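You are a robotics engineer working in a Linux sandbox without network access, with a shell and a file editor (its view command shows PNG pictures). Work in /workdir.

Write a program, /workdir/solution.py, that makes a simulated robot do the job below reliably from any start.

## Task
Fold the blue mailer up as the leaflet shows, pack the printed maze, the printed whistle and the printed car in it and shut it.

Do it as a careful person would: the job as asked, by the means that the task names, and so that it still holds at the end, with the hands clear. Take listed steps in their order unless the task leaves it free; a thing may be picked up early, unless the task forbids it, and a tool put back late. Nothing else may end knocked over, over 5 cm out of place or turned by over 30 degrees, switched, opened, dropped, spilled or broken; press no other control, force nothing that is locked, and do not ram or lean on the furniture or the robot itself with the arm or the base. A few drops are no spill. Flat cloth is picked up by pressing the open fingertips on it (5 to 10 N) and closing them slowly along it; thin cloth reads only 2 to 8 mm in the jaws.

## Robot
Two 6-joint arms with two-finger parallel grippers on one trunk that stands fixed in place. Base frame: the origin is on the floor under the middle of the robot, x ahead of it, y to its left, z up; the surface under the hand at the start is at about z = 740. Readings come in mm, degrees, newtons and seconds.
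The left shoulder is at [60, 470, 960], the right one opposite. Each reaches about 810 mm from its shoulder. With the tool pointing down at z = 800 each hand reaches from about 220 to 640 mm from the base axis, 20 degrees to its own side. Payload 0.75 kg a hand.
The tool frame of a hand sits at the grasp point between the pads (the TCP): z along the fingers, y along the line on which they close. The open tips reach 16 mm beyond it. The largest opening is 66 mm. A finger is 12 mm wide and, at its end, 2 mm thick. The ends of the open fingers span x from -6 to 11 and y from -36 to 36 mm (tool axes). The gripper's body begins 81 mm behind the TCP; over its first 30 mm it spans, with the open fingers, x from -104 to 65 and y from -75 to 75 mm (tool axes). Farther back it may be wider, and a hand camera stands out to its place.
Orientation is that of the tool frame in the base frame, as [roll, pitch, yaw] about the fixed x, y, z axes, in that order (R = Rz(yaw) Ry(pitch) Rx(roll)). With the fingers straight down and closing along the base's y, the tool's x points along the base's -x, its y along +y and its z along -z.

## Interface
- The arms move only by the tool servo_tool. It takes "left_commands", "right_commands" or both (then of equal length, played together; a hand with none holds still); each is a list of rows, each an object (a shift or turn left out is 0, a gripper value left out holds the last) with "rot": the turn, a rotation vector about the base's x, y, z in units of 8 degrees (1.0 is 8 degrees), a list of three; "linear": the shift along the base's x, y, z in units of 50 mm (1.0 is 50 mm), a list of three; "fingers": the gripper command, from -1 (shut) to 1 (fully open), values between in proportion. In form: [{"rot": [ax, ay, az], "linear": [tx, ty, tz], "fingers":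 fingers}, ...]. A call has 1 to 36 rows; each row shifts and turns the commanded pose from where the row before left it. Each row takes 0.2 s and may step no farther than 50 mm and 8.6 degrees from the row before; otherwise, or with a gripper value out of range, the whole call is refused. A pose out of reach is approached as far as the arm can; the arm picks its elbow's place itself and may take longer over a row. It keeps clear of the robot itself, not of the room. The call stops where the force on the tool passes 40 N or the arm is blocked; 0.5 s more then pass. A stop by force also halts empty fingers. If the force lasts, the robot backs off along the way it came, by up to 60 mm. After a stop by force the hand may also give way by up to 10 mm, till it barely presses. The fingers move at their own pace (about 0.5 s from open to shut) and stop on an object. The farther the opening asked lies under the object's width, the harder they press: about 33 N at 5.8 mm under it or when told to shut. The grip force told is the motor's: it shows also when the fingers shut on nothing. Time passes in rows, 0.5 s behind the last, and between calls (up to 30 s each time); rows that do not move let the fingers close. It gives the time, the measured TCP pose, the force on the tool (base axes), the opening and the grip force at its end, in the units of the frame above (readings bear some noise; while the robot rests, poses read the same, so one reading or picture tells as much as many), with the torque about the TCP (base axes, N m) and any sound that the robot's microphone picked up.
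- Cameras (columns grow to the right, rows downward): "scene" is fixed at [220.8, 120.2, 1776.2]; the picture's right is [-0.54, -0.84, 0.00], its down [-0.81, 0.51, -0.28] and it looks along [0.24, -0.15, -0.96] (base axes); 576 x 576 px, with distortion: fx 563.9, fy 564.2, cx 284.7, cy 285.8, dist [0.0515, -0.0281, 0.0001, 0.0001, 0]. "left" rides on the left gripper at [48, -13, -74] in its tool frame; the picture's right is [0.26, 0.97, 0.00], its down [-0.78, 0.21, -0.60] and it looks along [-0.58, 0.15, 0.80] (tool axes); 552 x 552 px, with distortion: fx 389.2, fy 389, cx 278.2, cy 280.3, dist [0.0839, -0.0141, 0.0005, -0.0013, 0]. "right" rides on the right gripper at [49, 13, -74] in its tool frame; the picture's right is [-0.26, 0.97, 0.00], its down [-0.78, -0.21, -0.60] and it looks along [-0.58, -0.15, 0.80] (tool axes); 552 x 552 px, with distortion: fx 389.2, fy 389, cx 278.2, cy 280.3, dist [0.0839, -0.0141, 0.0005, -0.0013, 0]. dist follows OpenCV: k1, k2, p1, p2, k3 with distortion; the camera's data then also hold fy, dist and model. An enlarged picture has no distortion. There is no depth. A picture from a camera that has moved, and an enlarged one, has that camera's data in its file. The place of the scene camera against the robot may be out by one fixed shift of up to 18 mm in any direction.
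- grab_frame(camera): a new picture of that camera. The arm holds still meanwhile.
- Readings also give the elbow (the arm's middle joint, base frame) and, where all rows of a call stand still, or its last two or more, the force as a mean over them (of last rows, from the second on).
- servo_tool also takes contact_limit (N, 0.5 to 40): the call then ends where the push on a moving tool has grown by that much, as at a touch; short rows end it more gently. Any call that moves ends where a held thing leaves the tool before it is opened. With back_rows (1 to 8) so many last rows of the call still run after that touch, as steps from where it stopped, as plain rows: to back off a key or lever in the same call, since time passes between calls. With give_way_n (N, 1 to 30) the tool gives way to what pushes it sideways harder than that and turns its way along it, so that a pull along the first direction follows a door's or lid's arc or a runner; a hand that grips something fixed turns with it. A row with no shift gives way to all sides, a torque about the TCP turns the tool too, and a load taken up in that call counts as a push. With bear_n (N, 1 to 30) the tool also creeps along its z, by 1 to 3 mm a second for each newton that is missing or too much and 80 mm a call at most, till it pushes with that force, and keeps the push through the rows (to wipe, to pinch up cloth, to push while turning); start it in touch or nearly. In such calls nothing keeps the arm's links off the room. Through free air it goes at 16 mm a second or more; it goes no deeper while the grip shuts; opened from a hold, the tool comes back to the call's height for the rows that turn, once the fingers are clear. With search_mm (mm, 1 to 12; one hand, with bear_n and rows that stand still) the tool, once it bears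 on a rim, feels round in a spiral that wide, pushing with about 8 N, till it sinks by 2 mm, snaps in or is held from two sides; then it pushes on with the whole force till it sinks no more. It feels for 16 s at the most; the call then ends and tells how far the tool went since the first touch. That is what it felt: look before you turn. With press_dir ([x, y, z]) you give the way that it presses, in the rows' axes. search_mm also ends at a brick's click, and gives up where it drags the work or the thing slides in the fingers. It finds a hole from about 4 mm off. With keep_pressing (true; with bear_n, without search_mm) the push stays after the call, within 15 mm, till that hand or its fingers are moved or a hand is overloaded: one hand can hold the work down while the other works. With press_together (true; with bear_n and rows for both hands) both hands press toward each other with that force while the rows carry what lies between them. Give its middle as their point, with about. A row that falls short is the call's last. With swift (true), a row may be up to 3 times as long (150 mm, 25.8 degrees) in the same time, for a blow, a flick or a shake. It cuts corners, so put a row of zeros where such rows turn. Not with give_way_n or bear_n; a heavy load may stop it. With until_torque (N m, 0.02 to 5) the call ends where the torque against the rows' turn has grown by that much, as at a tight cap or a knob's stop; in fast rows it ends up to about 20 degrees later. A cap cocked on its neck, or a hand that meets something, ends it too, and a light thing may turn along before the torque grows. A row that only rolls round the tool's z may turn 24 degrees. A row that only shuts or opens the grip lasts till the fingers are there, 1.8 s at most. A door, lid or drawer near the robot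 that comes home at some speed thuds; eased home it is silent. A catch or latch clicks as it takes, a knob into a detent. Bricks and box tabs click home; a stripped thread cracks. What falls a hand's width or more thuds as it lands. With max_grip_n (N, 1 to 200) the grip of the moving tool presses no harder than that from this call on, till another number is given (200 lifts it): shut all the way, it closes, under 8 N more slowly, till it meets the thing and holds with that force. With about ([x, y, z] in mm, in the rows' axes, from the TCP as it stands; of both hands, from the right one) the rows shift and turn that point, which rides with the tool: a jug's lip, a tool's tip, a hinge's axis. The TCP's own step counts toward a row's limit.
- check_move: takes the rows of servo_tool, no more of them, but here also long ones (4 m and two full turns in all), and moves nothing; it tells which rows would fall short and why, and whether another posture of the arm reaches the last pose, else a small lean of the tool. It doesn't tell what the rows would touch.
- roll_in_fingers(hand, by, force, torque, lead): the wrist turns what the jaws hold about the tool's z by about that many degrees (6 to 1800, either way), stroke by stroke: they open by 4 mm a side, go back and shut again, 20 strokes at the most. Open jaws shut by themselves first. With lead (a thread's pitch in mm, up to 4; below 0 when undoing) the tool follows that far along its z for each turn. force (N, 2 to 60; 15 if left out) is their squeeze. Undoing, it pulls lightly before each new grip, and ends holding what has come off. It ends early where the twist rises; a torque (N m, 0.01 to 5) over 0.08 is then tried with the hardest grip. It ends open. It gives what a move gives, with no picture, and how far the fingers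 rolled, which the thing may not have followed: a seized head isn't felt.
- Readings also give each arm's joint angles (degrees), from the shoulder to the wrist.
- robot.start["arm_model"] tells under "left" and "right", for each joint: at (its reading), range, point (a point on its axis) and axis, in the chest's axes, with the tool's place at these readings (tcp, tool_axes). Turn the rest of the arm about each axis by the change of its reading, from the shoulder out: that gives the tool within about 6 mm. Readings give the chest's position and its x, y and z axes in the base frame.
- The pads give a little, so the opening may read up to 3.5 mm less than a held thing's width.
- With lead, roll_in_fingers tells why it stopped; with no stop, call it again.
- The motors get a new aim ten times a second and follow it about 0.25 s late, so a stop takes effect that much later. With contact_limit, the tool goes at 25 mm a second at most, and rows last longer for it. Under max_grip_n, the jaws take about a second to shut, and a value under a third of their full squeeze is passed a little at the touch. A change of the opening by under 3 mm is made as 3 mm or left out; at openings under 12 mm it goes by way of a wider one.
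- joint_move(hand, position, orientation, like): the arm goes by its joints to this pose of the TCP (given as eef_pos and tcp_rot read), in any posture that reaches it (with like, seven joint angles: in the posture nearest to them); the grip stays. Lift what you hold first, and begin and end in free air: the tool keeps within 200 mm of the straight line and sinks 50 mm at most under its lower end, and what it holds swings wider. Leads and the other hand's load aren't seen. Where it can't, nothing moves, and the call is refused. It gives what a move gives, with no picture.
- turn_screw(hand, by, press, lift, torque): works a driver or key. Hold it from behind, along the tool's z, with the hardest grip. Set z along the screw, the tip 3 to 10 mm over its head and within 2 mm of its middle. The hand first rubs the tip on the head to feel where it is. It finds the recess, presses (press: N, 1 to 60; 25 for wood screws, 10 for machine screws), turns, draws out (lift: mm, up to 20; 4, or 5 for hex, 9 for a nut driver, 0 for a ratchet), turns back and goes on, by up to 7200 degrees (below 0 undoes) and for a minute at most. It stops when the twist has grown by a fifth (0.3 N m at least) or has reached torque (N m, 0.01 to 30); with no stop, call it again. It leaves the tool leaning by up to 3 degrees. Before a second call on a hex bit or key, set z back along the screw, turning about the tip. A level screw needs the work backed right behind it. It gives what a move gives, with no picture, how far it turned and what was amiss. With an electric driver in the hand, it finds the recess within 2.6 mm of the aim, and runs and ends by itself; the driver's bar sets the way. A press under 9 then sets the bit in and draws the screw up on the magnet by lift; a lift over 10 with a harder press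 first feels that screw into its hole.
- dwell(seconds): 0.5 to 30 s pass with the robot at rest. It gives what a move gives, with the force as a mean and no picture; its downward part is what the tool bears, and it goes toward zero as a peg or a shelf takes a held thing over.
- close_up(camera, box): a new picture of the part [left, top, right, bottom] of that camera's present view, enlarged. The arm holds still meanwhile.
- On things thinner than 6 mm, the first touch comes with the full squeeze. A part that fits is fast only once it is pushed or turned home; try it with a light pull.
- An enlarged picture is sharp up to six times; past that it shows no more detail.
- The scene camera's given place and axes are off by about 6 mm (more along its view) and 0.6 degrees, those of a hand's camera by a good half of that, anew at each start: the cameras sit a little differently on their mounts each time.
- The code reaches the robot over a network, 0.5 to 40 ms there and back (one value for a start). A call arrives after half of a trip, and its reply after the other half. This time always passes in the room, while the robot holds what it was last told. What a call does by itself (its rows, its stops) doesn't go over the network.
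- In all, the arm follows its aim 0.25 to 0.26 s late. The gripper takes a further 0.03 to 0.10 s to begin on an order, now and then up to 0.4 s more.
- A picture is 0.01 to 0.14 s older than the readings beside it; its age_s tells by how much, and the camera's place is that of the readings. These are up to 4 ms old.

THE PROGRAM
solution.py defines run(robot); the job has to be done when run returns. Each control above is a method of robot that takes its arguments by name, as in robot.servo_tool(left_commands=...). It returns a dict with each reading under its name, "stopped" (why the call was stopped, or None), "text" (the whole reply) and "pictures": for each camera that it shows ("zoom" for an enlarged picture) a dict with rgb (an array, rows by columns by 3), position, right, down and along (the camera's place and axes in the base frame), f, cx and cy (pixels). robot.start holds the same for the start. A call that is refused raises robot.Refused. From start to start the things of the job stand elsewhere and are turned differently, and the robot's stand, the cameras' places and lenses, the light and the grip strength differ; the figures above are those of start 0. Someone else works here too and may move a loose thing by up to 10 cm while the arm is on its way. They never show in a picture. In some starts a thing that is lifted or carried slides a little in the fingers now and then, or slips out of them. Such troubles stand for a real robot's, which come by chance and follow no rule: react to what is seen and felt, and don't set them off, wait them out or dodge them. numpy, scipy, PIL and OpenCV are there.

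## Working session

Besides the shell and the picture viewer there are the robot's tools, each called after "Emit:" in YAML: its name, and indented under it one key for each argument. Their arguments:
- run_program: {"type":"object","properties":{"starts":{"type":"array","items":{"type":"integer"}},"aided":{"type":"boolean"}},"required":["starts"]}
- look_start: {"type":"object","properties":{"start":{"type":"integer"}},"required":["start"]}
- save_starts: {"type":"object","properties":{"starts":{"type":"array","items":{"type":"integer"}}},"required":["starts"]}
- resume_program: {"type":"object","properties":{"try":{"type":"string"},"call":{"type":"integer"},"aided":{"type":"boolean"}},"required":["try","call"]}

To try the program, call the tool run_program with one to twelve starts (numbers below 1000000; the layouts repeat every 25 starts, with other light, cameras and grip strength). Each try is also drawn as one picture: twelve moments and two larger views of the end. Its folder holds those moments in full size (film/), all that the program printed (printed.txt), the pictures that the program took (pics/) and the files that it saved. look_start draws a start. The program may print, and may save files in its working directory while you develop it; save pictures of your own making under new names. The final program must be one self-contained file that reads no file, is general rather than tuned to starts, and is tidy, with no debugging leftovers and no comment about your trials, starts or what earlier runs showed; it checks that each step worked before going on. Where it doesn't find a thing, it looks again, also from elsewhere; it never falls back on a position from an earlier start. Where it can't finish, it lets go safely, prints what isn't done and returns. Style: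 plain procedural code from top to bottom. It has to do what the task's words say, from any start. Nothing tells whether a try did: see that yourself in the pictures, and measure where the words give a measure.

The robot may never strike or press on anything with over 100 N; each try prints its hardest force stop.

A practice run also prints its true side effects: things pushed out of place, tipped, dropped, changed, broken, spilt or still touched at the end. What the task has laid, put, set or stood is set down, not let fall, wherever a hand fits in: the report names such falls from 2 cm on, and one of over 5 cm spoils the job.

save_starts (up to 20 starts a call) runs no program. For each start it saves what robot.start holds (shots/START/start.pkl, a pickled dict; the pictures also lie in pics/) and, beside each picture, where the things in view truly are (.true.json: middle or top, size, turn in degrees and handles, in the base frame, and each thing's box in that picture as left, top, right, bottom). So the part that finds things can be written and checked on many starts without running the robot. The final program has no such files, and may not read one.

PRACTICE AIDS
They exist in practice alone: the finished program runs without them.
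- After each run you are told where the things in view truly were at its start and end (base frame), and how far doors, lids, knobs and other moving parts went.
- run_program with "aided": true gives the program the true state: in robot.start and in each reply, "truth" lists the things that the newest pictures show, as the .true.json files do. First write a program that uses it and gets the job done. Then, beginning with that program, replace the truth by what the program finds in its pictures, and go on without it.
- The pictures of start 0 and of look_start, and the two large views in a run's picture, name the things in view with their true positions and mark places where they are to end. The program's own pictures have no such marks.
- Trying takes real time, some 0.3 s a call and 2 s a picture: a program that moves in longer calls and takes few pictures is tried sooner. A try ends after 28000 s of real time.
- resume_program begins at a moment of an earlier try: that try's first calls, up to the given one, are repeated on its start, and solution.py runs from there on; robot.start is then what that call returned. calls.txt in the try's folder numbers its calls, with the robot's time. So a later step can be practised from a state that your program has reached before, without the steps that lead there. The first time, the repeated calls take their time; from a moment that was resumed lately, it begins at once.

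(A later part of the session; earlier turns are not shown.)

```bash
cd /workdir; cat src/4_fold.py
```

```text
# ---------------------------------------------------------------- holding and sliding the mailer

# Where a hand presses the mailer on the table: place, leaning, jaws, force. The open ones straddle the front wall.
HOLDS = {
    'lid': ((190, 68, CARD), (36, 5, 90), 0, 20),
    'floor': ((-28, 45, CARD), (28, 0, 90), 0, 18),
    'inner wall': ((0, 205, CARD), (15, 0, 180), 0, 15),
    'mid floor': ((0, 22, CARD), (32, 5, -20), 0, 23),
    'outer wall': ((30, 150, CARD), (30, 0, 180), 0, 24),
    'tray': ((-62, 45, CARD), (8, -5, 102), OPEN, 24),
    'under tuck': ((-74, 20, CARD), (8, -1, 90), OPEN, 22),
    'wall top': ((0, 86.5, HEIGHT + CARD), (80, 0, -90), OPEN, 12),  # with the fingers' sides: a tip would dig in
}
MOST_FORCE = 33  # the reading includes the joints' friction, and the robot stops at 40
LID_JAWS = 44


def in_base(hand, direction):
    """A direction in a hand's own box coordinates, in the base frame."""
    return S.box[:3, :3] @ np.multiply(direction, [1, SIDE[hand], 1])


def touching(tips, width):
    """The pose raised so that the lowest corner of the fingertips is at the height their middle had."""
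    return up(tips, 5.5 * abs(tips[2, 0]) + (width / 2 + 1) * abs(tips[2, 1]))


def settle(hand, direction):
    """Take the place where the hand came to rest along a direction as its goal; return how far short that is."""
    short = np.clip(held_back(hand, direction), -5, 16)
    S.goal[hand] = shift(-short * direction) @ S.goal[hand]
    return short


def bear(hand, force):
    """Push down with a force, or as near to it as the reading allows."""
    stay(hand, push=-0.7 * force * Z)
    spare = MOST_FORCE - norm(S.reading[hand + '_ft_force'])
    stay(hand, push=-min(force, 0.7 * force + spare / 1.3) * Z)


def bear_down(hand, tips, force):
    """Lower the hand till it touches at about the given pose, and press there."""
    go(hand, [up(tips, 10)])
    go(hand, [tips], 4)
    stay(hand, push=-10 * Z)
    settle(hand, -Z)
    bear(hand, force)


def let_go():
    """Take away the hand that holds the mailer down."""
    if S.holder:
        hand = S.holder
        retreat(hand)
        park(hand)


def hold(hand, name):
    """Press the mailer down with one hand, and see with the other that it has stayed where it was."""
    if (S.holder, S.hold) == (hand, name):
        return
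    if S.holder == hand:
        retreat(hand)
    let_go()
    park(OTHER[hand])
    place, leaning, width, force = HOLDS[name]
    tips = touching(at(hand, place, leaning), width)
    entry = [up(tips, 80)]
    if name == 'under tuck':
        entry.insert(0, shift(in_base(hand, (-26, 0, 25))) @ entry[0])
    fly(hand, entry[0], width)
    S.holder, S.hold = hand, name
    go(hand, entry)
    bear_down(hand, tips, force)
    if true_pose(hand)[2, 3] < tips[2, 3] - 9:
        raise Setback('the fingers have slipped off the mailer')
    before = S.box
    look(OTHER[hand])
    if not is_at(before, 12, 4):
        raise Setback('the mailer has moved')


def is_at(goal, distance=8, angle=2.5):
    return all(np.less(gap(S.box, goal), (distance, angle)))


def drag_way(hand, spots, goal):
    """Fingertip poses that take one of the spots along as the mailer slides to the goal."""
    for out in (20, 35):
        for u, w in spots:
            points = [apply(blend(S.box, goal, share), [u, SIDE[hand] * w, CARD]) for share in np.linspace(0, 1, 9)]
            way = [touching(pose(tilt(hand, out, 0, 180), point), 0) for point in points]
            if all(252 < tips[0, 3] < 520 and reachable(hand, tips, 6) and reachable(hand, up(tips, 60), 6)
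                   for tips in way):
                return way
    return None


def drag(goal, spots):
    """Slide the mailer toward the goal with a fingertip of each hand pressed on it."""
    let_go()
    for share in (1, 0.5, 0.25):
        ways = {hand: drag_way(hand, spots, blend(S.box, goal, share)) for hand in SIDE}
        if all(ways.values()) and all(a[1, 3] - b[1, 3] > 135 for a, b in zip(ways['left'], ways['right'])):
            break
    else:
        raise Setback('no spots to drag the mailer by')
    for hand, way in ways.items():
        fly(hand, up(way[0], 60), 0)
    pushes = {}
    for hand, way in ways.items():
        bear_down(hand, way[0], 7)
        ways[hand] = straight_way(S.goal[hand], [up(tips, S.goal[hand][2, 3] - tips[2, 3]) for tips in way[1:]], 8)
        pushes[hand] = -7 * Z + 5 * unit(way[-1][:3, 3] - way[0][:3, 3])
    S.box = blend(S.box, goal, share)
    for hand in SIDE:
        S.trail[hand] = [up(S.goal[hand], 60)]
    play(ways, pushes=pushes)
    play({hand: straight_way(S.goal[hand], [up(S.goal[hand], 8), up(S.goal[hand], 60)], 12) for hand in SIDE})
    for hand in SIDE:
        S.trail[hand] = []
    park('left')


def pull(goal):
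    """Slide the mailer to the goal by its standing front wall."""
    let_go()
    park('left')
    start, tips = S.box, S.box @ panel_frame('front') @ pose(axes(U + 0.2 * V, -V), [-WALL_U - HEIGHT + 16, -42, 0])
    fly('right', back(tips, 60), 40)
    go('right', [tips], 10)
    stay('right', 4, jaws=0)
    S.box = goal
    go('right', [blend(start, goal, share) @ inv(start) @ tips for share in np.linspace(0, 1, 7)[1:]], 8)
    stay('right', 3, jaws=40)
    go('right', [back(S.goal['right'], 60)])


def slide(goal):
    if S.angles['front'] > 70:
        pull(goal)
    else:
        on_lid = [(90, 115), (180, 100), (90, 70)] if S.angles['back'] < 5 else []
        drag(goal, on_lid + [(-10, 140), (-10, 200)])


# ---------------------------------------------------------------- the folds
# A crease keeps about 0.6 of the angle that it is bent to, so each fold goes well past its aim and waits there.

def pry(hand, hinge, outward, length, leaning, top, force):
    """Tip a flap up off the table by pushing a fingertip on its cut edge; the other hand leans against the push.

    Too light a push lets the tip slip and too hard a one shifts the mailer, so further goes try both ways.
    """
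    force *= (1, 1.2, 0.8)[S.goes[hand, hinge] % 3]
    S.goes[hand, hinge] += 1
    outward, root = in_base(hand, outward), at(hand, hinge, leaning)

    def edge(radius, angle=0, height=0):
        return finger_at(shift(radius * (cos(angle) * outward + sin(angle) * Z) + height * Z) @ root, outward)

    def toward_hinge(tips):
        return force * unit(root[:3, 3] - finger_at(tips, -outward)[:3, 3])

    fly(hand, edge(length + 8, 0, 45), OPEN)
    go(hand, [edge(length + 7, 0, 8)], 12)
    go(hand, [edge(length + 7)], 3)
    stay(hand, push=-5 * Z)
    root, length = up(root, settle(hand, -Z)), length - 2
    holder, weight = S.holder, S.push[S.holder]
    play({hand: straight_way(S.goal[hand], [edge(length)] * 3, 2), holder: [S.goal[holder]]},
         pushes={hand: lambda tips: -force * outward * np.clip(1 - gap(tips, edge(length))[0] / 8, 0, 0.7) - Z,
                 holder: weight + 0.6 * force * outward})
    rising = np.r_[sweep(0, 4, 0.6), sweep(4, top, 5.5)]  # slowly at first, until the tip has slid up to the edge
    go(hand, [edge(length, angle) for angle in rising], 9, push=toward_hinge)
    dwell(6)
    play({hand: [edge(length + 3, top)], holder: [S.goal[holder]]}, pushes={holder: weight})
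    go(hand, [edge(length + 17, top), edge(length + 30, top, 30)], 8)


def pry_wing():
    """Raise the edge of the right wing, so that a finger can get under the lid."""
    hold('left', 'lid')
    pry('right', (195, WING_W, 0), V, 56.5, (8, 0, 180), 42, 10)
    S.angles['right wing'] = 17


def behind_lid(angle, w, radius=130, slope=25, offset=0):
    """The open right hand from the side, its lower finger on the outer face of the back wall and lid."""
    def along(a):
        return cos(a) * U + sin(a) * Z

    rolled = min(angle, 92)
    z = cos(slope) * V - sin(slope) * Z
    y = unit(along(rolled + 90) - z * (along(rolled + 90) @ z))
    x = np.cross(y, z) * -np.sign(np.cross(y, z) @ along(rolled))
    finger = np.array([WALL_U, -w, CARD / 2]) + radius * along(angle) + (offset - 2) * along(angle + 90)
    return S.box @ pose(axes(z, x), finger + OPEN / 2 * y)


def lift_lid():
    """Reach under the raised wing and bend the back wall half way up, so that the lid clears the leaflet."""
    hold('left', 'floor')
    fly('right', behind_lid(0, 165, slope=33, offset=50), OPEN)
    go('right', [behind_lid(0, 160, slope=33, offset=10)], 12)
    go('right', [behind_lid(angle, w, slope=slope, offset=offset) for angle, w, slope, offset in (
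        (0, 135, 33, 8), (0, 115, 33, 7), (4, 105, 33, 0), (8, 95, 33, -3), (14, 85, 28, -6))], 4)
    go('right', [behind_lid(angle, 75) for angle in sweep(14, 90, 5)], 10)
    dwell(15)
    go('right', [behind_lid(angle, 75) for angle in (75, 60, 45)] + [behind_lid(43, 180)], 12)
    S.angles['back'] = 45


def next_peak(name, first, aim):
    """How far to bend a crease: first at the first go, and then farther by what it has stayed short of the aim."""
    S.peaks[name] = first if name not in S.peaks else S.peaks[name] + np.clip((aim - S.angles[name]) / 0.9, 0, 6)
    return S.peaks[name]


def fold_back():
    """Bend the back wall over the floor, so that it springs back to upright."""
    hold('left', 'inner wall')
    start, peak = S.angles['back'] - 8, next_peak('back', 148, 88)

    def place(angle, w=72):
        return behind_lid(angle, w, np.interp(angle, [50, 100], [130, 88]))

    fly('right', up(place(start, 190), 50), OPEN)
    go('right', [place(start, 180), place(start)], 12)
    go('right', [place(angle) for angle in sweep(start, peak, 5)], 12)
    dwell(25)
    go('right', [behind_lid(angle, 74, 88) for angle in sweep(peak, 82, 14)] + [behind_lid(82, 190, 88)], 12)
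    S.angles['back'] = 88


def pry_front():
    hold('left', 'mid floor')
    pry('right', (-WALL_U, 22, 0), -U, HEIGHT, (15, 7, 90), 42, 8)
    S.angles['front'] = 15


def before_front(angle, w, yaw, width, steepest, away=0):
    """The right hand astride the front wall, its near finger on the outer face just under the edge."""
    lean = np.interp(angle, [30, 100], [10, steepest])
    along, inward = -cos(angle) * U + sin(angle) * Z, sin(angle) * U + cos(angle) * Z
    overlap = -sin(lean + 6) * U + cos(lean + 6) * Z if angle < 84 - lean else along
    finger = np.array([-WALL_U - away, w, CARD / 2]) + HEIGHT * along - CARD / 2 * inward - 14 * overlap
    tips = pose(turn(-lean * V) @ tilt('right', 0, 0, yaw), [finger[0], -w, max(finger[2], 6)])
    return S.box @ finger_at(tips, -U, width)


def bend_front(peak, seconds, rest, **grip):
    """Bend the front wall to the peak angle, hold it there, and let it come back to its rest angle."""
    start = S.angles['front']
    fly('right', up(before_front(start, away=12, **grip), 55), grip['width'])
    go('right', [before_front(start, away=12, **grip)], 10)
    for first, last in ((start, (start + peak) / 2), ((start + peak) / 2, peak)):
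        inward = in_base('right', (sin((first + last) / 2), 0, cos((first + last) / 2)))
        go('right', [before_front(angle, **grip) for angle in sweep(first, last, 5)], 6, push=2.5 * inward)
    if peak > 135:
        stay('right', push=-10 * Z)  # the ears now lie on the side walls and have to give
    dwell(seconds)
    go('right', [before_front(angle, **grip) for angle in sweep(peak, rest - 11, 6)], 8)
    go('right', [up(before_front(rest - 13, **grip), 55)], 12)
    S.angles['front'] = rest


def lift_front():
    hold('left', 'mid floor')
    bend_front(90, 1, 43, w=52, yaw=90, width=OPEN, steepest=15)


def fold_front():
    hold('left', 'outer wall')
    bend_front(next_peak('front', 150, 89), 25, 88, w=20, yaw=109, width=40, steepest=25)


def fold_ear(hand, end):
    """Sweep an ear in with the shut fingers, low down so that its wall is not tipped back."""
    hold(OTHER[hand], 'outer wall' if hand == 'right' else 'tray')
    name, e = f'{hand} {end} ear', 1 if end == 'back' else -1

    def place(angle, height, away=0):
        if end == 'back':
            leaning = (50, np.interp(angle, [20, 130], [-10, 10]), np.interp(angle, [100, 135], [20, 0]))
        else:
            leaning = (50, np.interp(angle, [110, 150], [10, 3]), 160)
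        along, outward = np.array([-e * sin(angle), cos(angle), 0]), np.array([e * cos(angle), sin(angle), 0])
        return at(hand, np.array([e * WALL_U, EAR_W, height]) + 43 * along + (5 + away) * outward, leaning)

    start, peak = S.angles[name] - 6, min(next_peak(name, 148, 88), 156)
    fly(hand, up(back(place(start, 19, 12), 70), 10), 0)
    go(hand, [place(start, 19, 12)], 12)
    go(hand, [place(angle, np.interp(angle, [60, 148], [19, 17])) for angle in sweep(start, peak, 11)], 6)
    dwell(15)
    go(hand, [place(angle, 17) for angle in sweep(peak, 82, 16)], 8)
    go(hand, [back(place(82, 19, 3), 90)])
    S.angles[name] = 88


def straighten(end):
    """Nudge the front or back wall upright again; folding its ears leaves it leaning out."""
    hold('right', 'tray')
    if end == 'back':
        start, finish = (at('left', (u, 118, 125), (75, -10, 110)) for u in (108, 56))
    else:
        start, finish = (at('left', (u, 62, 45), (10, 20, 150)) for u in (-86, -62))
    fly('left', back(start, 50), 0)
    go('left', [start], 12)
    go('left', [finish], 8 if end == 'back' else 4)
    go('left', [blend(finish, start, 0.6), back(blend(finish, start, 0.6), 60)], 12)
    S.angles[end] = 88


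def flatten_wing(hand):
    """Bend a lid wing back out of the way of the side wall that has to pass it."""
    hold(OTHER[hand], 'tray')
    name = hand + ' wing'
    peak = S.peaks['flat wing'] = S.peaks.get('flat wing', -21) - 6

    def place(angle, away=0):
        point = apply(panel_frame(name, {name: angle}), [LID_U + 55, SIDE[hand] * (WING_W + 44), 5 + away])
        return at(hand, point * [1, SIDE[hand], 1], (75, 15, 110))

    start = place(S.angles[name], 15)
    fly(hand, back(start, 50), 0)
    go(hand, [start], 12)
    go(hand, [place(angle) for angle in sweep(S.angles[name], peak, 8)], 6)
    dwell(8)
    go(hand, [place(0, 12), back(place(0, 12), 60)], 10)
    S.angles[name] = 0


def pry_side(hand):
    hold(OTHER[hand], 'tray')
    pry(hand, (-18, WALL_W + 65.2, 0), V, 70.9, (8, 0, 180), 36, 9)
    S.angles[hand + ' inner'] = 14


def lift_side(hand):
    """Slide the lower finger under the raised inner wall to the outer wall, and bend that half way up."""
    hold(OTHER[hand], 'tray')

    def hook(w, z, slope=35):
        return finger_at(at(hand, (-10, WALL_W + w, z), (90 - slope, 0, 180)), -Z)

    def lifting(angle):
        return hook(57 * cos(angle) + 2.5 * sin(angle), CARD / 2 + 57 * sin(angle) - 2.5 * cos(angle),
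                    np.interp(angle, [18, 90], [35, 50]))

    fly(hand, hook(170, 45, 45), OPEN)
    go(hand, [hook(155, 12)], 8)
    go(hand, [hook(w, z) for w, z in ((142, 7), (125, 6), (95, 8), (80, 10), (68, 14), (58, 18))], 4)
    for first, last in ((20, 55), (55, 90)):
        inward = in_base(hand, (0, -sin((first + last) / 2), cos((first + last) / 2)))
        go(hand, [lifting(angle) for angle in sweep(first, last, 5)], 6, push=2 * inward)
    dwell(15)
    go(hand, [lifting(angle) for angle in sweep(90, 48, 6)], 8)
    go(hand, [back(lifting(48), 90)])
    S.angles[hand + ' outer'] = 50


def roll_side(hand):
    """Push the side up and curl its inner wall over the ears with the inner finger, then pinch the double wall."""
    hold(OTHER[hand], 'tray')
    inward = in_base(hand, -V)

    def inner_finger(w, z, out, width=OPEN):
        yaw = -np.interp(w, [0, 70], [0, 19])
        return finger_at(at(hand, (-10, WALL_W + w, z), (out, 0, yaw)), inward, width)

    def curling(angle, radius, offset=0):
        return offset - 3 - radius * sin(angle), 66.7 + radius * cos(angle)

    def astride(angle):
        out, yaw, below = (np.interp(angle, [50, 90], ends) for ends in ([27, 8], [-28, 0], [7, 18]))
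        place = (-10, WALL_W + HEIGHT * cos(angle) + 3, HEIGHT * sin(angle) - below)
        return finger_at(at(hand, place, (out, 0, yaw)), -inward, 54)

    if S.angles[hand + ' top'] > 30:  # curled once already: take it between the fingers where it has sprung back to
        start = S.angles[hand + ' outer'] - 7
        fly(hand, back(astride(start), 80), 54)
        go(hand, [astride(start)], 10)
        go(hand, [astride(angle) for angle in sweep(start, 90, 5)], 6)
    else:
        fly(hand, inner_finger(105, 130, 8), OPEN)
        go(hand, [inner_finger(100, 88, 10)], 12)
        raising = [inner_finger(w, z, 12) for w, z in ((78, 86), (50, 87), (25, 88), (0, 88))]
        curl = [inner_finger(*curling(angle, radius), 12 - angle / 22)  # near the upper crease, so that it gives first
                for angle, radius in ((20, 22), (40, 22), (60, 22), (75, 24), (90, 34))]
        go(hand, raising + curl, 5)
    S.angles.update({hand + ' outer': 52, hand + ' top': 54, hand + ' inner': 35})  # as it would spring back
    way_out(hand, over_side(hand))
    for angle, width in ((105, 56), (120, 50), (135, 42), (150, 32)):
        go(hand, [inner_finger(*curling(angle, 48, -2), 8, width)], 4, width)
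    if any(pinch_side(hand, force) for force in (13, 13, 18, 10)):
        S.angles.update({hand + ' outer': 90, hand + ' top': 82, hand + ' inner': 98})
        seat_tabs(hand)
    else:
        stay(hand, 3, jaws=OPEN, max_grip_n=200)
        go(hand, [over_side(hand)])


def over_side(hand):
    return at(hand, (-10, 90, 127), (0, 0, 0))


def pinch_side(hand, force):
    """Pinch the double wall lightly and draw the hand up: that lifts the tabs over the floor to their slots."""
    def pinching(width, z):
        return at(hand, (-10, 90 - (width - 9) / 2, z), (width / 6, 0, 0))

    go(hand, [pinching(30, 15)], 5, 30)
    go(hand, [pinching(22, 15)] * 3, 5, 0, max_grip_n=force)
    go(hand, [pinching(19, 21), pinching(9, 34)], 2)
    stay(hand)
    return opening(hand) < 12


def seat_tabs(hand):
    """Push the pinching fingers down the double wall: that draws the tabs into their slots."""
    way_out(hand, over_side(hand))
    settle(hand, Z)
    clicks = S.clicks
    for grip, force in ((22, 20), (30, 25)):
        if S.clicks < clicks + 2:
            stay(hand, 3, jaws=0, max_grip_n=grip)
            go(hand, [up(S.goal[hand], -3)], 2, push=-8 * Z)
            bear(hand, force)
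            settle(hand, Z)
    stay(hand)
    stay(hand, 3, jaws=33, max_grip_n=200)
    go(hand, [over_side(hand)])


def latch_side(hand):
    """Press the back of a finger on the top of a double wall so that its tabs go right home."""
    hold(OTHER[hand], 'tray')
    if S.goes[hand, 'latch']:  # pressing alone has not done it
        fly(hand, over_side(hand), 33)
        go(hand, [at(hand, (-10, 90, 30), (1.5, 0, 0))], 12)
        seat_tabs(hand)
    tips = at(hand, (-10, 76, HEIGHT + 6), (61, 5, 5))
    fly(hand, up(tips, 45), 0)
    bear_down(hand, tips, 18)
    S.goes[hand, 'latch'] += 1
    retreat(hand)


def fold_tuck():
    """Pinch the tuck flap from the side and roll the hand."""
    hold('left', 'under tuck')

    def grip(angle):
        return S.box @ panel_frame('tuck', {'tuck': angle}) @ pose(axes(V, U), [TUCK_U + 38, -57, 0])

    start, peak = S.angles['tuck'], min(next_peak('tuck', 115, 62), 125)
    fly('right', back(grip(start), 60), 40)
    go('right', [grip(start)], 10)
    stay('right', 4, jaws=0)
    go('right', [grip(angle) for angle in sweep(start, peak, 6)], 25)
    dwell(3)
    go('right', [grip(angle) for angle in sweep(peak, 0.55 * peak, 6)], 25)
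    stay('right', 3, jaws=40)
    go('right', [back(grip(0.55 * peak), 60)])
    S.angles['tuck'] = 0.55 * peak


def fold_wing(hand):
    """Sweep a wing of the upright lid in with the shut fingers."""
    hold(OTHER[hand], 'under tuck')
    name = hand + ' wing'

    def place(angle, away=0):
        point = apply(panel_frame(name, {name: angle}), [LID_U + 50, SIDE[hand] * (WING_W + 44), -5 - away])
        return at(hand, point * [1, SIDE[hand], 1], (70, np.interp(angle, [0, 160], [10, 25]), 0))

    start, peak = S.angles[name] - 15, min(next_peak(name, 160, 94), 168)
    fly(hand, back(place(start, 5), 70), 0)
    go(hand, [place(start, 5)], 12)
    go(hand, [place(angle) for angle in sweep(start, peak, 8)], 7)
    dwell(15)
    go(hand, [place(angle) for angle in sweep(peak, 85, 12)], 9)
    go(hand, [back(place(85), 70)])
    S.angles[name] = 94


def over_lid(angle, radius, near, finger):
    """The right hand with its near or far finger at an angle and radius from the lid's hinge."""
    hinge = apply(panel_frame('back'), LID_U * U)
    tips = at('right', hinge + radius * np.array([-sin(angle), 0, cos(angle)]), (15, near, 96))
    return finger_at(tips, in_base('right', finger * U), LID_JAWS)


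def close_lid():
    """Take the corner of lid and tuck between the fingers, which keeps the tuck bent, and swing it into the box."""
    hold('left', 'wall top')

    def guiding(angle):
        return over_lid(angle, 107, np.interp(angle, [21, 87], [0, 25]), -1)

    start = S.angles['back'] + S.angles['lid'] - 67
    fly('right', shift(in_base('right', (0, 18, 65))) @ guiding(start), LID_JAWS)
    go('right', [up(guiding(start), 30)], 12)
    go('right', [guiding(start)] + [guiding(angle) for angle in sweep(start, 86, 4.5)], 5,
       push=in_base('right', (1, 0, -3)))
    press_lid(71)


def reseat_lid():
    """Press a lid that has sprung up a little down again."""
    hold('left', 'wall top')
    start = min(S.angles['back'] + S.angles['lid'] - 94, 84)
    fly('right', up(pressing_lid(start), 45), LID_JAWS)
    go('right', [pressing_lid(start)], 8)
    press_lid(start)


def pressing_lid(angle):
    return over_lid(angle - 1.5, np.interp(angle, [70, 80, 90], [72, 84, 88]), np.interp(angle, [70, 90], [24, 5]), 1)


def press_lid(start):
    """Press the lid down from the start angle with the far finger, and hold it till its crease has set."""
    go('right', [pressing_lid(angle) for angle in sweep(start, 90, 3)], 4, push=-3 * Z)
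    stay('right', push=-7 * Z)
    S.angles.update(lid=91, tuck=88)
    way_out('left', up(back(S.goal['left'], 40), 50))
    let_go()  # those fingertips may be in a wing's way
    dwell(20)
    go('right', [up(pressing_lid(90), 70)], 8)
```

```bash
cd /workdir; cat src/6_main.py; cat src/harness.py; cat tools/rt.py
```

```text
# ---------------------------------------------------------------- the job

FLAT_PLACE = flat_pose(298, -100, 0)  # the flat blank clears the leaflet here
WORK_PLACE = flat_pose(395, -100, 0)  # here the hands have room in front of the mailer
PACKING_PLACE = flat_pose(395, -15, 0)  # here the left hand reaches into it


def recover():
    """Bring both hands out of the work, empty, to where they rest."""
    with suppress(Setback):
        put_back()
    for hand in sorted(SIDE, key=lambda hand: hand == S.holder):
        for leave in (release, retreat, park):
            with suppress(Setback):
                leave(hand)


def release(hand):
    if S.reading[hand + '_gripper_force'] > 5 and opening(hand) > 1:
        stay(hand, 3, jaws=min(opening(hand) + 20, OPEN), max_grip_n=200)


def attempt(action, *arguments):
    try:
        action(*arguments)
    except Setback:
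        recover()


def check(hand, ranges=None):
    """See the mailer anew; if that fails, once more with both hands clear, and then with the other hand."""
    for looking in (hand, hand, OTHER[hand]):
        try:
            return look(looking, ranges)
        except Setback:
            recover()
    raise GiveUp('the mailer is not to be seen')


def bring_to(place, distance=8, angle=2.5):
    """Slide the mailer until it is seen to be at the place where the next steps are done."""
    S.place = place
    for _ in range(5):
        if is_at(place, distance, angle):
            return
        attempt(slide, place)
        check('right')
    if not is_at(place, 30, 10):
        raise GiveUp('the mailer could not be slid into place')


def work(what, done, action, hand=None, ranges=None, tries=4):
    """Repeat an action until the pictures show its result. hand looks at the mailer after each go."""
    for _ in range(tries):
        if done():
            return
        if S.place is not None:
            bring_to(S.place, 14, 4)
        attempt(action)
        if hand:
            check(hand, ranges)
    if not done():
        raise GiveUp(what)


def bent(name, least):
    return lambda: S.angles[name] >= least


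def begin(robot):
    """Set up what is known, and take both hands to where they rest."""
    S.robot, S.reading = robot, robot.start
    S.offsets, S.slack, S.drift = ({hand: np.zeros(6) for hand in SIDE} for _ in range(3))
    S.given_mount = {hand: inv(read_pose(hand)) @ camera_pose(robot.start['pictures'][hand]) for hand in SIDE}
    S.mount = dict(S.given_mount)
    S.command, S.goal, S.push, S.trail, S.bare_view, S.toys, S.peaks = ({} for _ in range(7))
    S.unsure, S.goes = set(), Counter()
    S.angles = dict.fromkeys(NAMES[1:], 0.0)
    S.holder = S.hold = S.place = None
    S.clicks, S.carrying = 0, False
    for hand in SIDE:
        jump(hand, rest_pose(hand))


def clear_table():
    """Move the toys to where the folding hands will not meet them."""
    for name in TOY_WIDTH:
        work(f'the {name} could not be moved out of the way', lambda: name in S.toys and is_waiting(name),
             lambda: set_aside(name), tries=5)
    park('left')


def place_blank():
    check('right')
    bring_to(FLAT_PLACE)


def start_back_wall():
    def action():
        if S.angles['right wing'] > 14:
            lift_lid()
        else:
            pry_wing()

    work('the back wall could not be raised', bent('back', 28), action, 'right',
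         {'back': (0, 70), 'right wing': (-5, 45)}, tries=12)
    bring_to(WORK_PLACE)


def raise_back_wall():
    work('the back wall does not stand', bent('back', 84), fold_back, 'right',
         {'back': (30, 110), 'right back ear': (-35, 15), 'left back ear': (-35, 15)})


def raise_front_wall():
    def action():
        if S.angles['front'] > 8:
            lift_front()
        else:
            pry_front()

    work('the front wall could not be raised', bent('front', 28), action, 'right', {'front': (0, 70)}, tries=12)
    work('the front wall does not stand', bent('front', 84), fold_front, 'right',
         {'front': (20, 110), 'right front ear': (-35, 15), 'left front ear': (-35, 15)})


def fold_ears(hand):
    for end in ('back', 'front'):
        name = f'{hand} {end} ear'
        work(f'the {name} is not folded in', bent(name, 72), lambda: fold_ear(hand, end), hand,
             {end: (65, 100), name: (-30, 120)})


def side_bend(hand):
    return sum(S.angles[hand + ' ' + part] for part in ('outer', 'top', 'inner'))


def fold_side(hand):
    """Raise a side wall, roll its inner wall over the ears and press its tabs into the floor."""
    outer, clicks = hand + ' outer', S.clicks

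    def start():
        if side_bend(hand) > 10:
            lift_side(hand)
        else:
            pry_side(hand)

    def finish():
        if S.angles[outer] < 80:
            roll_side(hand)
        else:
            latch_side(hand)

    def latched():
        return S.angles[outer] >= 80 and S.clicks >= clicks + 2 and S.goes[hand, 'latch'] > 0

    if hand == 'left':
        for end in ('back', 'front'):
            work(f'the {end} wall leans out', bent(end, 84), lambda: straighten(end), hand, {end: (65, 100)})
    else:
        work('the right wing is in the way', lambda: S.angles['right wing'] < 4, lambda: flatten_wing(hand), hand,
             {'right wing': (-25, 30)})
    work(f'the {hand} side could not be raised', bent(outer, 30), start, hand,
         {outer: (0, 100), hand + ' inner': (-5, 110)}, tries=12)
    work(f'the tabs of the {hand} side did not click home', latched, finish, hand, {outer: (30, 100)}, tries=7)


def pack_toys():
    bring_to(PACKING_PLACE)
    for name in TOY_SLOT:
        work(f'the {name} is not packed', lambda: is_packed(name), lambda: pack(name), tries=6)
    check('left')


def fold_lid_flaps():
    work('the tuck flap is not folded', bent('tuck', 52), fold_tuck, 'right', {'tuck': (0, 100)})
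    for hand in ('right', 'left'):
        work(f'the {hand} wing is not folded', bent(hand + ' wing', 88), lambda: fold_wing(hand), hand,
             {hand + ' wing': (-10, 120)})


def shut_lid():
    def action():
        if S.angles['back'] + S.angles['lid'] > 155:
            reseat_lid()
        else:
            close_lid()

    work('the lid stays open', lambda: S.angles['back'] + S.angles['lid'] >= 175, action, 'right',
         {'lid': (0, 98), 'tuck': (0, 120)}, tries=3)
    park('right')
    if S.angles['tuck'] < 60:
        raise GiveUp('the tuck flap is not inside')


STEPS = [('find the mailer', calibrate),
         ('clear room for it', clear_table),
         ('lay it straight', place_blank),
         ('start the back wall', start_back_wall),
         ('raise the back wall', raise_back_wall),
         ('raise the front wall', raise_front_wall),
         ('fold the right ears in', lambda: fold_ears('right')),
         ('fold the left ears in', lambda: fold_ears('left')),
         ('roll the left side in', lambda: fold_side('left')),
         ('roll the right side in', lambda: fold_side('right')),
         ('pack the toys', pack_toys),
         ('fold the flaps of the lid', fold_lid_flaps),
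         ('shut the lid', shut_lid)]


def run(robot):
    begin(robot)
    for number, (_, step) in enumerate(STEPS):
        try:
            step()
        except (GiveUp, Setback) as reason:
            recover()
            print(f'Stopped because {reason}. Not done:', ', '.join(name for name, _ in STEPS[number:]))
            return
    print('The mailer is folded, packed and shut.')


# ======== dev harness
import sys,pickle,copy,time,traceback;sys.path.insert(0,'/workdir')
import dev as _d
np.set_printoptions(precision=1,suppress=True,linewidth=220)
H=SimpleNamespace(n=0,out=None,log=[],snaps={},views=[],shown={},t0=time.time(),near={})
_d.S.update(truth={},n=0)
def say(*a):
    if H.out is None: H.out=open('out.txt','w')
    print(*a,file=H.out,flush=True)
def _short(n):
    p=n.split()
    if p[0] not in SIDE: return n
    return {'front ear':'earF','back ear':'earB'}.get(' '.join(p[1:]),p[1])+p[0][0].upper()
def _truth():
    if 'blue mailer' not in _d.S['truth']: return None,{}
    A=_d.ang();return _d.box(),{n:A.get(_short(n),0) for n in NAMES[1:]}
_call=call
def call(control,**k):
    o=_call(control,**k);H.n+=1;_d.S['n']=H.n;_d.note(o);B,A=_truth()
    if o.get('heard'): say('   ',H.n,'heard',o['heard'])
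    if o.get('stopped'): say('   ',H.n,'STOP',o['stopped'],[f.name for f in traceback.extract_stack() if f.name not in('call','play','go')][-2:])
    hs=[h for h in SIDE if h+'_commands' in k]
    H.log.append(dict(n=H.n,name=control,by=[f.name for f in traceback.extract_stack()[:-1] if f.name not in('call','play','go','stay','<lambda>','wrapped','dwell')][-1],hands=hs,rows=len(k[hs[0]+'_commands']) if hs else 0,B=B,A=A,
        read={a:b for a,b in S.reading.items() if a not in('pictures','truth','arm_model')},goal=dict(S.goal),cmd=dict(S.command),drift=dict(S.drift),off=dict(S.offsets),true={h:true_pose(h) for h in SIDE},box=getattr(S,'box',None),
        toys={a[8:]:(t['centre'],t.get('yaw'),t.get('tilt')) for a,t in _d.S['truth'].items() if a.startswith('printed')},age={a[12:]:H.n-t['n'] for a,t in _d.S['truth'].items()}))
    return o
_play=play
def play(ways,jaws=None,pushes=None,**k):
    by=[f.name for f in traceback.extract_stack() if f.name not in('play','go','stay')][-1]
    if by!='fly' and hasattr(S,'box'):
        from coll import clear
        F={_short(n):T for n,T in zip(NAMES,panel_frames(S.box,_truth()[1] or S.angles))};bad={}
        for h,w in ways.items():
            for m in range(len(w)-1,-1,-3):
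                g=OTHER[h];T=ways[g][min(m,len(ways[g])-1)] if g in ways else S.goal[g]
                if not reachable(h,w[m]): say('    UNREACHABLE',by,h,w[m][:3,3],inverse(h,w[m]));break
                for a,b in clear(h,inverse(h,w[m]),opening(h),inverse(g,T),opening(g),F).items():
                    if b<(8 if 'other' in a or 'trunk' in a else 4): bad[h[0]+'.'+a]=min(b,bad.get(h[0]+'.'+a,99))
        if bad: say('    close',H.n+1,by,' '.join('%s=%.0f'%kv for kv in bad.items()))
    return _play(ways,jaws,pushes,**k)
_track=track
def track(views,ranges):
    before=(S.box,dict(S.angles));t=time.time();ok=_track(views,ranges);B,A=_truth();q=fit_quality(views,S.box,S.angles);txt=''
    H.views.append(dict(n=H.n,ns=[v.n for v in views],before=before,ranges=ranges,cams=[v.camera for v in views],B=B,A=A,after=(S.box,dict(S.angles))))
    for n in NAMES[1:]:
        a=S.angles[n];b=A.get(n,a)
        if abs(b-H.shown.get(n,0))>1.5 or abs(a-b)>3.5: txt+=' %s=%.0f'%(_short(n),a)+('(%.0f)'%b if abs(a-b)>1.5 else '');H.shown[n]=b
    e=' e%.0f,%.0f,%.1f'%(*(inv(B)@S.box)[:2,3],bearing((inv(B)@S.box)[:2,0])) if B is not None else ''
    say('  ',H.n,'see' if ok else 'LOST','%.2f'%q[0],'%.0f,%.0f,%.1f'%(*S.box[:2,3],bearing(S.box[:2,0]))+e+txt);return ok
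_hv=hand_view
def hand_view(h):
    v=_hv(h);v.n=H.n;return v
def _wrap(name,after=None):
    f=globals()[name]
    def wrapped(*a,**k):
        n=H.n
        if after is None: H.snaps['c%d'%n]=_snap();say(n,name,*[x for x in a if isinstance(x,(str,int))])
        try: r=f(*a,**k)
        except Setback as e: say('    SETBACK',H.n,name,e);raise
        if after: after(r,*a)
        return r
    globals()[name]=wrapped
for _n in 'drag pull pry_wing lift_lid fold_back pry_front lift_front fold_front fold_ear straighten flatten_wing pry_side lift_side roll_side latch_side fold_tuck fold_wing close_lid reseat_lid set_aside pack recover'.split(): _wrap(_n)
_wrap('look',lambda *a:0)
_wrap('solve_calibration',lambda r,s:say('  cal misfit %.2f'%r,[len(v) for v in s.values()],*[S.offsets[h] for h in SIDE]))
def _toy(r,name):
    t=_d.S['truth'].get('printed '+name);say('  ',H.n,name,r.place.round(),'%.0f'%r.heading,np.round(r.size),*([t['centre'],t['yaw'],t.get('tilt')] if t else []))
_wrap('find_toy',_toy)
def _snap():
    return (H.n,dict(copy.deepcopy({k:({a:b for a,b in v.items() if a not in('pictures','truth')} if k=='reading' else v) for k,v in vars(S).items() if k not in('robot','bare_view')}),bare_view=S.bare_view),copy.deepcopy(_d.S['truth']))
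def run(robot):
    first,last=RANGE
    if RESUME:
        import glob
        f=lambda r:np.r_[r['left_eef_pos'],r['right_eef_pos'],r['left_joint angles'],r['right_joint angles'],r['clock']]
        C=[(norm(f(v[1]['reading'])-f(robot.start)),d,str(k),v) for p in RESUME.split() for d in glob.glob('/workdir/runs/%s*/snaps.pkl'%p) for k,v in pickle.load(open(d,'rb')).items()]
        m,d,k,(n,st,tr)=min(C,key=lambda c:c[:3]);say('resumed',d.split('/')[-2],k,'mismatch %.1f'%m)
        vars(S).update(dict(push={},unsure=set(),carrying=False,goes=Counter()));vars(S).update(st);S.given_mount=S.mount;S.robot=robot;H.n=n;_d.S.update(truth=tr,n=n);H.shown=dict(S.angles)
    else: _d.note(robot.start);begin(robot)
    try:
        for i in range(first,last+1):
            H.snaps[i]=_snap()
            say('== step',i,'call',H.n,'t %.0f real %.0f'%(S.reading['clock'],time.time()-H.t0))
            if i<min(last,len(STEPS)): STEPS[i][1]()
        print('ok')
    except (GiveUp,Setback) as e: say('GIVEUP',e);print('Not done:',e)
    except Exception: say(traceback.format_exc()[-900:]);print('crash')
    finally:
        pickle.dump(H.snaps,open('snaps.pkl','wb'));pickle.dump(H.log,open('log.pkl','wb'));pickle.dump(H.views,open('views.pkl','wb'))
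"""rt.py UNAIDEDRUN AIDEDRUN STEP hand pic,pic ...: replay the tracker for a side wall"""
import sys,glob,pickle,json,cv2,numpy as np
exec(''.join(open(f).read() for f in sorted(glob.glob('/workdir/src/[1-6]_*.py'))))
def load(aided,step):
    vars(S).update(pickle.load(open('runs/%s/snaps.pkl'%aided,'rb'))[step][1])
def pic(run,n,hand):
    p='runs/%s/pics/%03d_%s.png'%(run,n,hand);j=json.load(open(p[:-3]+'json'));j['rgb']=cv2.imread(p)[...,::-1]
    q=inverse(hand,camera_pose(j)@inv(S.given_mount[hand]))
    return make_view(j,forward(hand,q+S.offsets[hand])@S.mount[hand])
def show(hand): return ' '.join('%s=%.0f'%(n,S.angles[hand+' '+n]) for n in('outer','top','inner','wing','front ear','back ear'))+' front=%.0f back=%.0f'%(S.angles['front'],S.angles['back'])+' box %.0f,%.0f,%.1f'%(*S.box[:2,3],bearing(S.box[:2,0]))
```

```bash
cd /workdir; cat src/2_motion.py
```

```text
# ---------------------------------------------------------------- arms

UPPER_ARM, ELBOW_BEND, FOREARM, WRIST_TO_TIP, TCP_TO_TIP = 305.94, 11.31, 300.0, 216.0, 16.0
JOINT_LOW = np.array([-175, -104, 2, -175, 12, -175])  # the wrist stays bent one way, clear of its singularity
JOINT_HIGH = np.array([175, 70, 178, 175, 126, 175])
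JOINT_PLAY = np.array([0.2, 0.62, 0.38, 0.2, 0.3, 0.27])  # degrees by which friction holds an unloaded joint back
JOINT_SAG = np.array([0, 0.18, 0.08, 0.55, 0, 0])  # degrees for each N m of the arm's weight
JOINT_STIFFNESS = np.array([1.9, 4.2, 4.0, 0.6, 1.3, 0.3])  # N m for each degree


def shoulder(hand):
    return np.array([60, 470.0 * SIDE[hand], 960])


def chain(hand, q):
    """Pose of the fingertips, and the points and axes of the six joints."""
    s, base = SIDE[hand], shoulder(hand)
    waist = turn(-s * q[0] * Z)
    elbow = base + UPPER_ARM * (waist @ turn((q[1] + ELBOW_BEND) * V))[:, 2]
    forearm = waist @ turn((q[1] + q[2]) * V)
    wrist = elbow + FOREARM * forearm[:, 2]
    rolled = forearm @ turn(-s * q[3] * Z)
    tool = rolled @ turn(q[4] * V) @ turn(-s * q[5] * Z)
    return (pose(tool, wrist + WRIST_TO_TIP * tool[:, 2]), np.array([base, base, elbow, wrist, wrist, wrist]),
            np.array([-s * Z, waist[:, 1], waist[:, 1], -s * forearm[:, 2], rolled[:, 1], -s * tool[:, 2]]))


def forward(hand, q):
    return chain(hand, q)[0]


def inverse(hand, tips):
    """Joint angles for a pose of the fingertips, or for the nearest that the arm stretches to."""
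    s = SIDE[hand]
    wrist = tips[:3, 3] - WRIST_TO_TIP * tips[:3, 2] - shoulder(hand)
    reach = np.clip(norm(wrist), 20, UPPER_ARM + FOREARM - 0.5)
    at_shoulder = np.degrees(np.arccos((UPPER_ARM ** 2 + reach ** 2 - FOREARM ** 2) / (2 * UPPER_ARM * reach)))
    at_wrist = np.degrees(np.arccos((FOREARM ** 2 + reach ** 2 - UPPER_ARM ** 2) / (2 * FOREARM * reach)))
    slope = bearing([wrist[2], norm(wrist[:2])])
    rest = (turn(bearing(wrist) * Z) @ turn((slope + at_wrist) * V)).T @ tips[:3, :3]
    return np.array([-s * bearing(wrist), slope - at_shoulder - ELBOW_BEND, at_wrist + at_shoulder + ELBOW_BEND,
                     -s * bearing(rest[:2, 2]), bearing([rest[2, 2], norm(rest[:2, 2])]),
                     -s * bearing([-rest[2, 0], rest[2, 1]])])


def reachable(hand, tips, margin=0):
    q = inverse(hand, tips)
    stretch = norm(tips[:3, 3] - WRIST_TO_TIP * tips[:3, 2] - shoulder(hand))
    return (stretch < UPPER_ARM + FOREARM - 0.5 - margin
            and (q > JOINT_LOW + margin).all() and (q < JOINT_HIGH - margin).all())


def give(hand, q, push):
    """How far each joint yields to the arm's weight and to pushing with the fingertips."""
    tips, points, spin = chain(hand, q)
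    weight = np.cross(spin, apply(tips, -106 * Z) - points)[:, 2]
    weight[1] += np.cross(spin[1], points[2] + points[3] / 2 - 1.5 * points[1])[2]
    weight[2] += np.cross(spin[2], (points[3] - points[2]) / 2)[2]
    return (JOINT_SAG * 8.83 * weight + np.cross(spin, tips[:3, 3] - points) @ push / JOINT_STIFFNESS) / 1000


def read_pose(hand):
    rotation = Rotation.from_euler('xyz', S.reading[hand + '_tcp_rot'], degrees=True).as_matrix()
    return back(pose(rotation, S.reading[hand + '_eef_pos']), -TCP_TO_TIP)


def true_pose(hand):
    """Where the fingertips are, going by the readings and the calibrated joint offsets."""
    return forward(hand, inverse(hand, read_pose(hand)) + S.offsets[hand])


def opening(hand):
    return S.reading[hand + '_width']


def call(control, **arguments):
    try:
        reply = getattr(S.robot, control)(**arguments)
    except S.robot.Refused as refusal:
        raise Setback(str(refusal))
    if 'left_eef_pos' in reply:
        S.reading = {key: value for key, value in reply.items() if key != 'pictures'}
    S.clicks += str(reply.get('heard', '')).count('click')
    return reply


def dwell(seconds):
    call('dwell', seconds=seconds)


def jump(hand, tips):
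    """Go by the robot's own planner; this also makes the commanded pose known."""
    q = inverse(hand, tips) - S.offsets[hand]
    tcp = back(forward(hand, q), TCP_TO_TIP)
    call('joint_move', hand=hand, position=tcp[:3, 3].tolist(), like=np.insert(q, 2, 0).tolist(),
         orientation=Rotation.from_matrix(tcp[:3, :3]).as_euler('xyz', degrees=True).tolist())
    S.command[hand], S.goal[hand], S.drift[hand], S.trail[hand] = tcp, true_pose(hand), np.zeros(6), []
    S.unsure.discard(hand)


def straight_way(start, stops, step):
    """Poses on straight lines through the stops, no more than step mm apart."""
    way = []
    for stop in stops:
        distance, angle = gap(start, stop)
        count = max(1, int(np.ceil(max(distance / step, angle / 6) - 1e-3)))
        way += [blend(start, stop, (i + 1) / count) for i in range(count)]
        start = stop
    return way


def joint_way(hand, start, stops):
    """Poses through the stops along which the joints turn evenly."""
    way, q = [], inverse(hand, start)
    for stop in stops:
        change = inverse(hand, stop) - q
        poses = [forward(hand, q + share * change) for share in np.linspace(0, 1, 9)]
        distance, angle = 8 * np.max([gap(a, b) for a, b in zip(poses, poses[1:])], 0)
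        count = int(max(distance / 35, angle / 7, abs(change).max() / 10)) + 1
        way += [forward(hand, q + (i + 1) / count * change) for i in range(count)]
        q = q + change
    return way


def servo_rows(hand, way, widths, push):
    """Rows that make the soft arm follow the way; each aims ahead by what the joints will yield."""
    rows, q = [], inverse(hand, S.goal[hand])
    for tips, width in zip(way, widths):
        q, before = inverse(hand, tips), q
        S.drift[hand] = np.clip(S.drift[hand] + (q - before) / 0.08, -1, 1)
        S.push[hand] = push(tips) if callable(push) else push
        friction = (JOINT_PLAY + 0.45 * abs(give(hand, q, 0 * Z))) * S.drift[hand]
        aim = q - S.offsets[hand] + friction + give(hand, q, S.push[hand])
        last, command = S.command[hand], back(forward(hand, aim), TCP_TO_TIP)
        distance, angle = gap(last, command)
        command = blend(last, command, 1 / max(1, distance / 49, angle / 8.4))
        rows.append({'linear': ((command[:3, 3] - last[:3, 3]) / 50).tolist(),
                     'rot': (turn_vector(command[:3, :3] @ last[:3, :3].T) / 8).tolist()})
        if width is not None:
            rows[-1]['fingers'] = float(2 * width / OPEN - 1)
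        S.command[hand], S.goal[hand] = command, tips
        S.trail[hand].append(tips)
    return rows


def play(ways, jaws=None, pushes=None, **options):
    """Run one pose a row with one hand or both. jaws: the opening, one for all rows or one for each."""
    for hand, way in ways.items():
        if not all(reachable(hand, tips) for tips in way):
            raise Setback('out of reach')
    count, pushes = max(len(way) for way in ways.values()), dict(pushes or {})
    ways = {hand: way + way[-1:] * (count - len(way)) for hand, way in ways.items()}
    widths = jaws if isinstance(jaws, list) else [jaws] * count
    working, first = list(ways), 0
    while first < count:
        part = slice(first, first + 36)
        rows = {hand + '_commands': servo_rows(hand, way[part], widths[part] if hand in working else [None] * 36,
                                               pushes.get(hand, 0 * Z)) for hand, way in ways.items()}
        stopped = call('servo_tool', **rows, **options)['stopped']
        if not stopped:
            first += 36
            continue
        for hand in SIDE:  # a stop drops the commands of both hands
            q = inverse(hand, read_pose(hand))
            S.command[hand] = back(forward(hand, q + 0.75 * give(hand, q, 0 * Z)), TCP_TO_TIP)
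            S.unsure.add(hand)
        row = re.search(r'row (\d+).*left the tool', stopped)
        if not row:
            S.goal = {hand: true_pose(hand) for hand in SIDE}
            raise Setback(stopped)
        first = min(first + int(row.group(1)), count - 1)  # card slipping between the fingers is no reason to halt
        for hand in set(SIDE) - set(ways):
            ways[hand], pushes[hand] = [S.goal[hand]] * count, S.push.get(hand, 0 * Z)


def go(hand, stops, step=15, jaws=None, push=0 * Z, **options):
    """Move through the stops on straight lines, step mm a row."""
    play({hand: straight_way(S.goal[hand], stops, step)}, jaws, {hand: push}, **options)


def stay(hand, rows=2, **options):
    go(hand, [S.goal[hand]] * rows, **options)


def held_back(hand, direction):
    """How far the hand has stayed behind its goal along a direction, as when it touches something."""
    return (S.goal[hand][:3, 3] - true_pose(hand)[:3, 3]) @ direction


# ---------------------------------------------------------------- free ways

def loft(sections, step):
    """Surface points of a body given by sections (distance behind the fingertips, x from, x to, y from, y to)."""
    points = []
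    for a, b in zip(sections, sections[1:]):
        layers = np.linspace(a, b, int((b[0] - a[0]) / step) + 2)
        for number, (depth, x0, x1, y0, y1) in enumerate(layers):
            points += [(x, y, -depth) for x in np.linspace(x0, x1, int((x1 - x0) / step) + 2)
                       for y in np.linspace(y0, y1, int((y1 - y0) / step) + 2)
                       if number in (0, len(layers) - 1) or x in (x0, x1) or y in (y0, y1)]
    return np.array(points)


def block(near, far, *section):
    return loft([(near, *section), (far, *section)], 10)


FINGER = loft([(0, -5, 6, 0, 2), (50, -24, 15, 5, 24), (72, -32, 25, 7, 26.5), (90, -25, 20, 5, 27)], 6)
HAND_BODY = np.r_[block(90, 118, -22, 18, -77, 77), block(118, 216, -30, 28, -32, 32),
                  block(110, 157, -120, -65, -25, 25), block(118, 150, -65, -22, -20, 20)]
HAND_CAMERA = np.r_[block(84, 110, 37, 61, -12, 12), block(98, 108, 18, 37, -4, 4)]
TUBE = np.array([(30 * cos(a), 30 * sin(a), length) for a in range(0, 360, 36) for length in range(-25, 300, 20)])
CLUTTER_TOP = TABLE + 22
TRUNK_FRONT, TRUNK_MIDDLE, TRUNK_HALF = 175, 860, 30
LEAFLET_X = 615


def arm_cloud(hand, tips, width):
    """Points all over a hand and its forearm; without the fingers if width is None."""
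    finger = FINGER[:0] if width is None else FINGER + width / 2 * V
    points = chain(hand, inverse(hand, tips))[1]
    return np.r_[apply(tips, np.r_[finger, finger * [1, -1, 1], HAND_BODY, HAND_CAMERA - 13 * SIDE[hand] * V]),
                 apply(pose(axes(points[2] - points[3], V + Z), points[3]), TUBE)]


def obstacles(hand):
    other = OTHER[hand]
    return cKDTree(np.r_[card_cloud(), arm_cloud(other, S.goal[other], opening(other))])


def clearance(hand, tips, width, tree, far=0):
    """Room between the arm and the mailer, the other arm, the trunk, the leaflet and the things on the table.

    far: the x of a toy that the hand is after; the table is known to be free that far out.
    """
    if not reachable(hand, tips):
        return -100
    points = arm_cloud(hand, tips, width)
    x, z = points[:, 0], points[:, 2]
    trunk = np.hypot(np.maximum(x - TRUNK_FRONT, 0), np.maximum(abs(z - TRUNK_MIDDLE) - TRUNK_HALF, 0))
    leaflet = max(LEAFLET_X, far + 40) - x + (z - TABLE) / 5
    nearest = tree.query(points, distance_upper_bound=40)[0]
    return min(nearest.min(), trunk.min(), leaflet.min(), z.min() - CLUTTER_TOP, 40)


DETOURS = [(0, 0, 0), (0, 60, 40), (-50, 60, 60), (0, 130, 70), (-50, 140, 100), (0, 200, 100), (-100, 260, 60)]


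def fly(hand, target, jaws=None, far=0):
    """Go through free air, by a detour to the hand's own side if need be."""
    tree, start = obstacles(hand), S.goal[hand]
    width = max(opening(hand), jaws or 0)
    wanted = min(24, *(clearance(hand, tips, width, tree, far) - 2 for tips in (start, target)))
    detours = [shift(np.multiply(detour, [1, SIDE[hand], 1])) for detour in DETOURS]
    best, best_way = min(5, max(wanted - 4, -10)), None
    for i, j in sorted(np.ndindex(len(detours), len(detours)), key=sum):
        stops = [detours[i] @ start] * (i > 0) + [detours[j] @ target] * (j > 0) + [target]
        if not all(reachable(hand, stop) for stop in stops):
            continue
        way, room = joint_way(hand, start, stops), 40
        for tips in way:
            room = min(room, clearance(hand, tips, width, tree, far))
            if room <= best:
                break
        if room > best:
            best, best_way = room, way
            if room >= wanted:
                break
    if best_way is None:
        raise Setback('no free way')
    play({hand: best_way}, jaws)
    if gap(true_pose(hand), target)[0] > 8:  # the robot has shifted the command to keep clear of itself
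        jump(hand, target)
    S.trail[hand] = [target]


def tilt(hand, out, near, yaw):
    """Orientation of a hand that leans to its own side by out and toward the robot by near.

    At yaw 0 its camera faces the robot, at 90 its own side, at 180 the far side of the table.
    """
    s = SIDE[hand]
    return turn([-s * out, -near, 0]) @ axes(-Z, np.array([cos(yaw), -s * sin(yaw), 0]))


def at(hand, place, leaning):
    """Pose from a hand's own box coordinates (u, w, z) and its (out, near, yaw)."""
    return S.box @ pose(tilt(hand, *leaning), np.multiply(place, [1, SIDE[hand], 1]))


def finger_at(tips, side, width=OPEN):
    """The pose that puts the finger on the given side of the hand where the middle of the tips was."""
    return tips @ shift(-np.sign(tips[:3, 1] @ side) * width / 2 * V)


def rest_pose(hand):
    return pose(tilt(hand, 0, 0, 180), [360, 340 * SIDE[hand], 930])


def fly_out(hand, target, jaws=None):
    """Fly to a pose well clear of everything; there the commanded pose is made known again if a stop has lost it."""
    fly(hand, target, jaws)
    if hand in S.unsure:
        jump(hand, target)


def park(hand):
    if gap(S.goal[hand], rest_pose(hand))[0] > 40 or hand in S.unsure:
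        fly_out(hand, rest_pose(hand))


def way_out(hand, tips):
    """From here on, the hand is to leave the work straight to this pose rather than the way it came."""
    S.trail[hand] = [tips, S.goal[hand]]


def retreat(hand):
    """Leave the work back along the way that led into it."""
    trail, S.trail[hand] = S.trail[hand], []
    if len(trail) > 1:
        nearest = int(np.argmin([sum(gap(S.goal[hand], tips)) for tips in trail]))
        go(hand, trail[nearest::-1], 20)
    S.trail[hand] = []
    if S.holder == hand:
        S.holder = None
```

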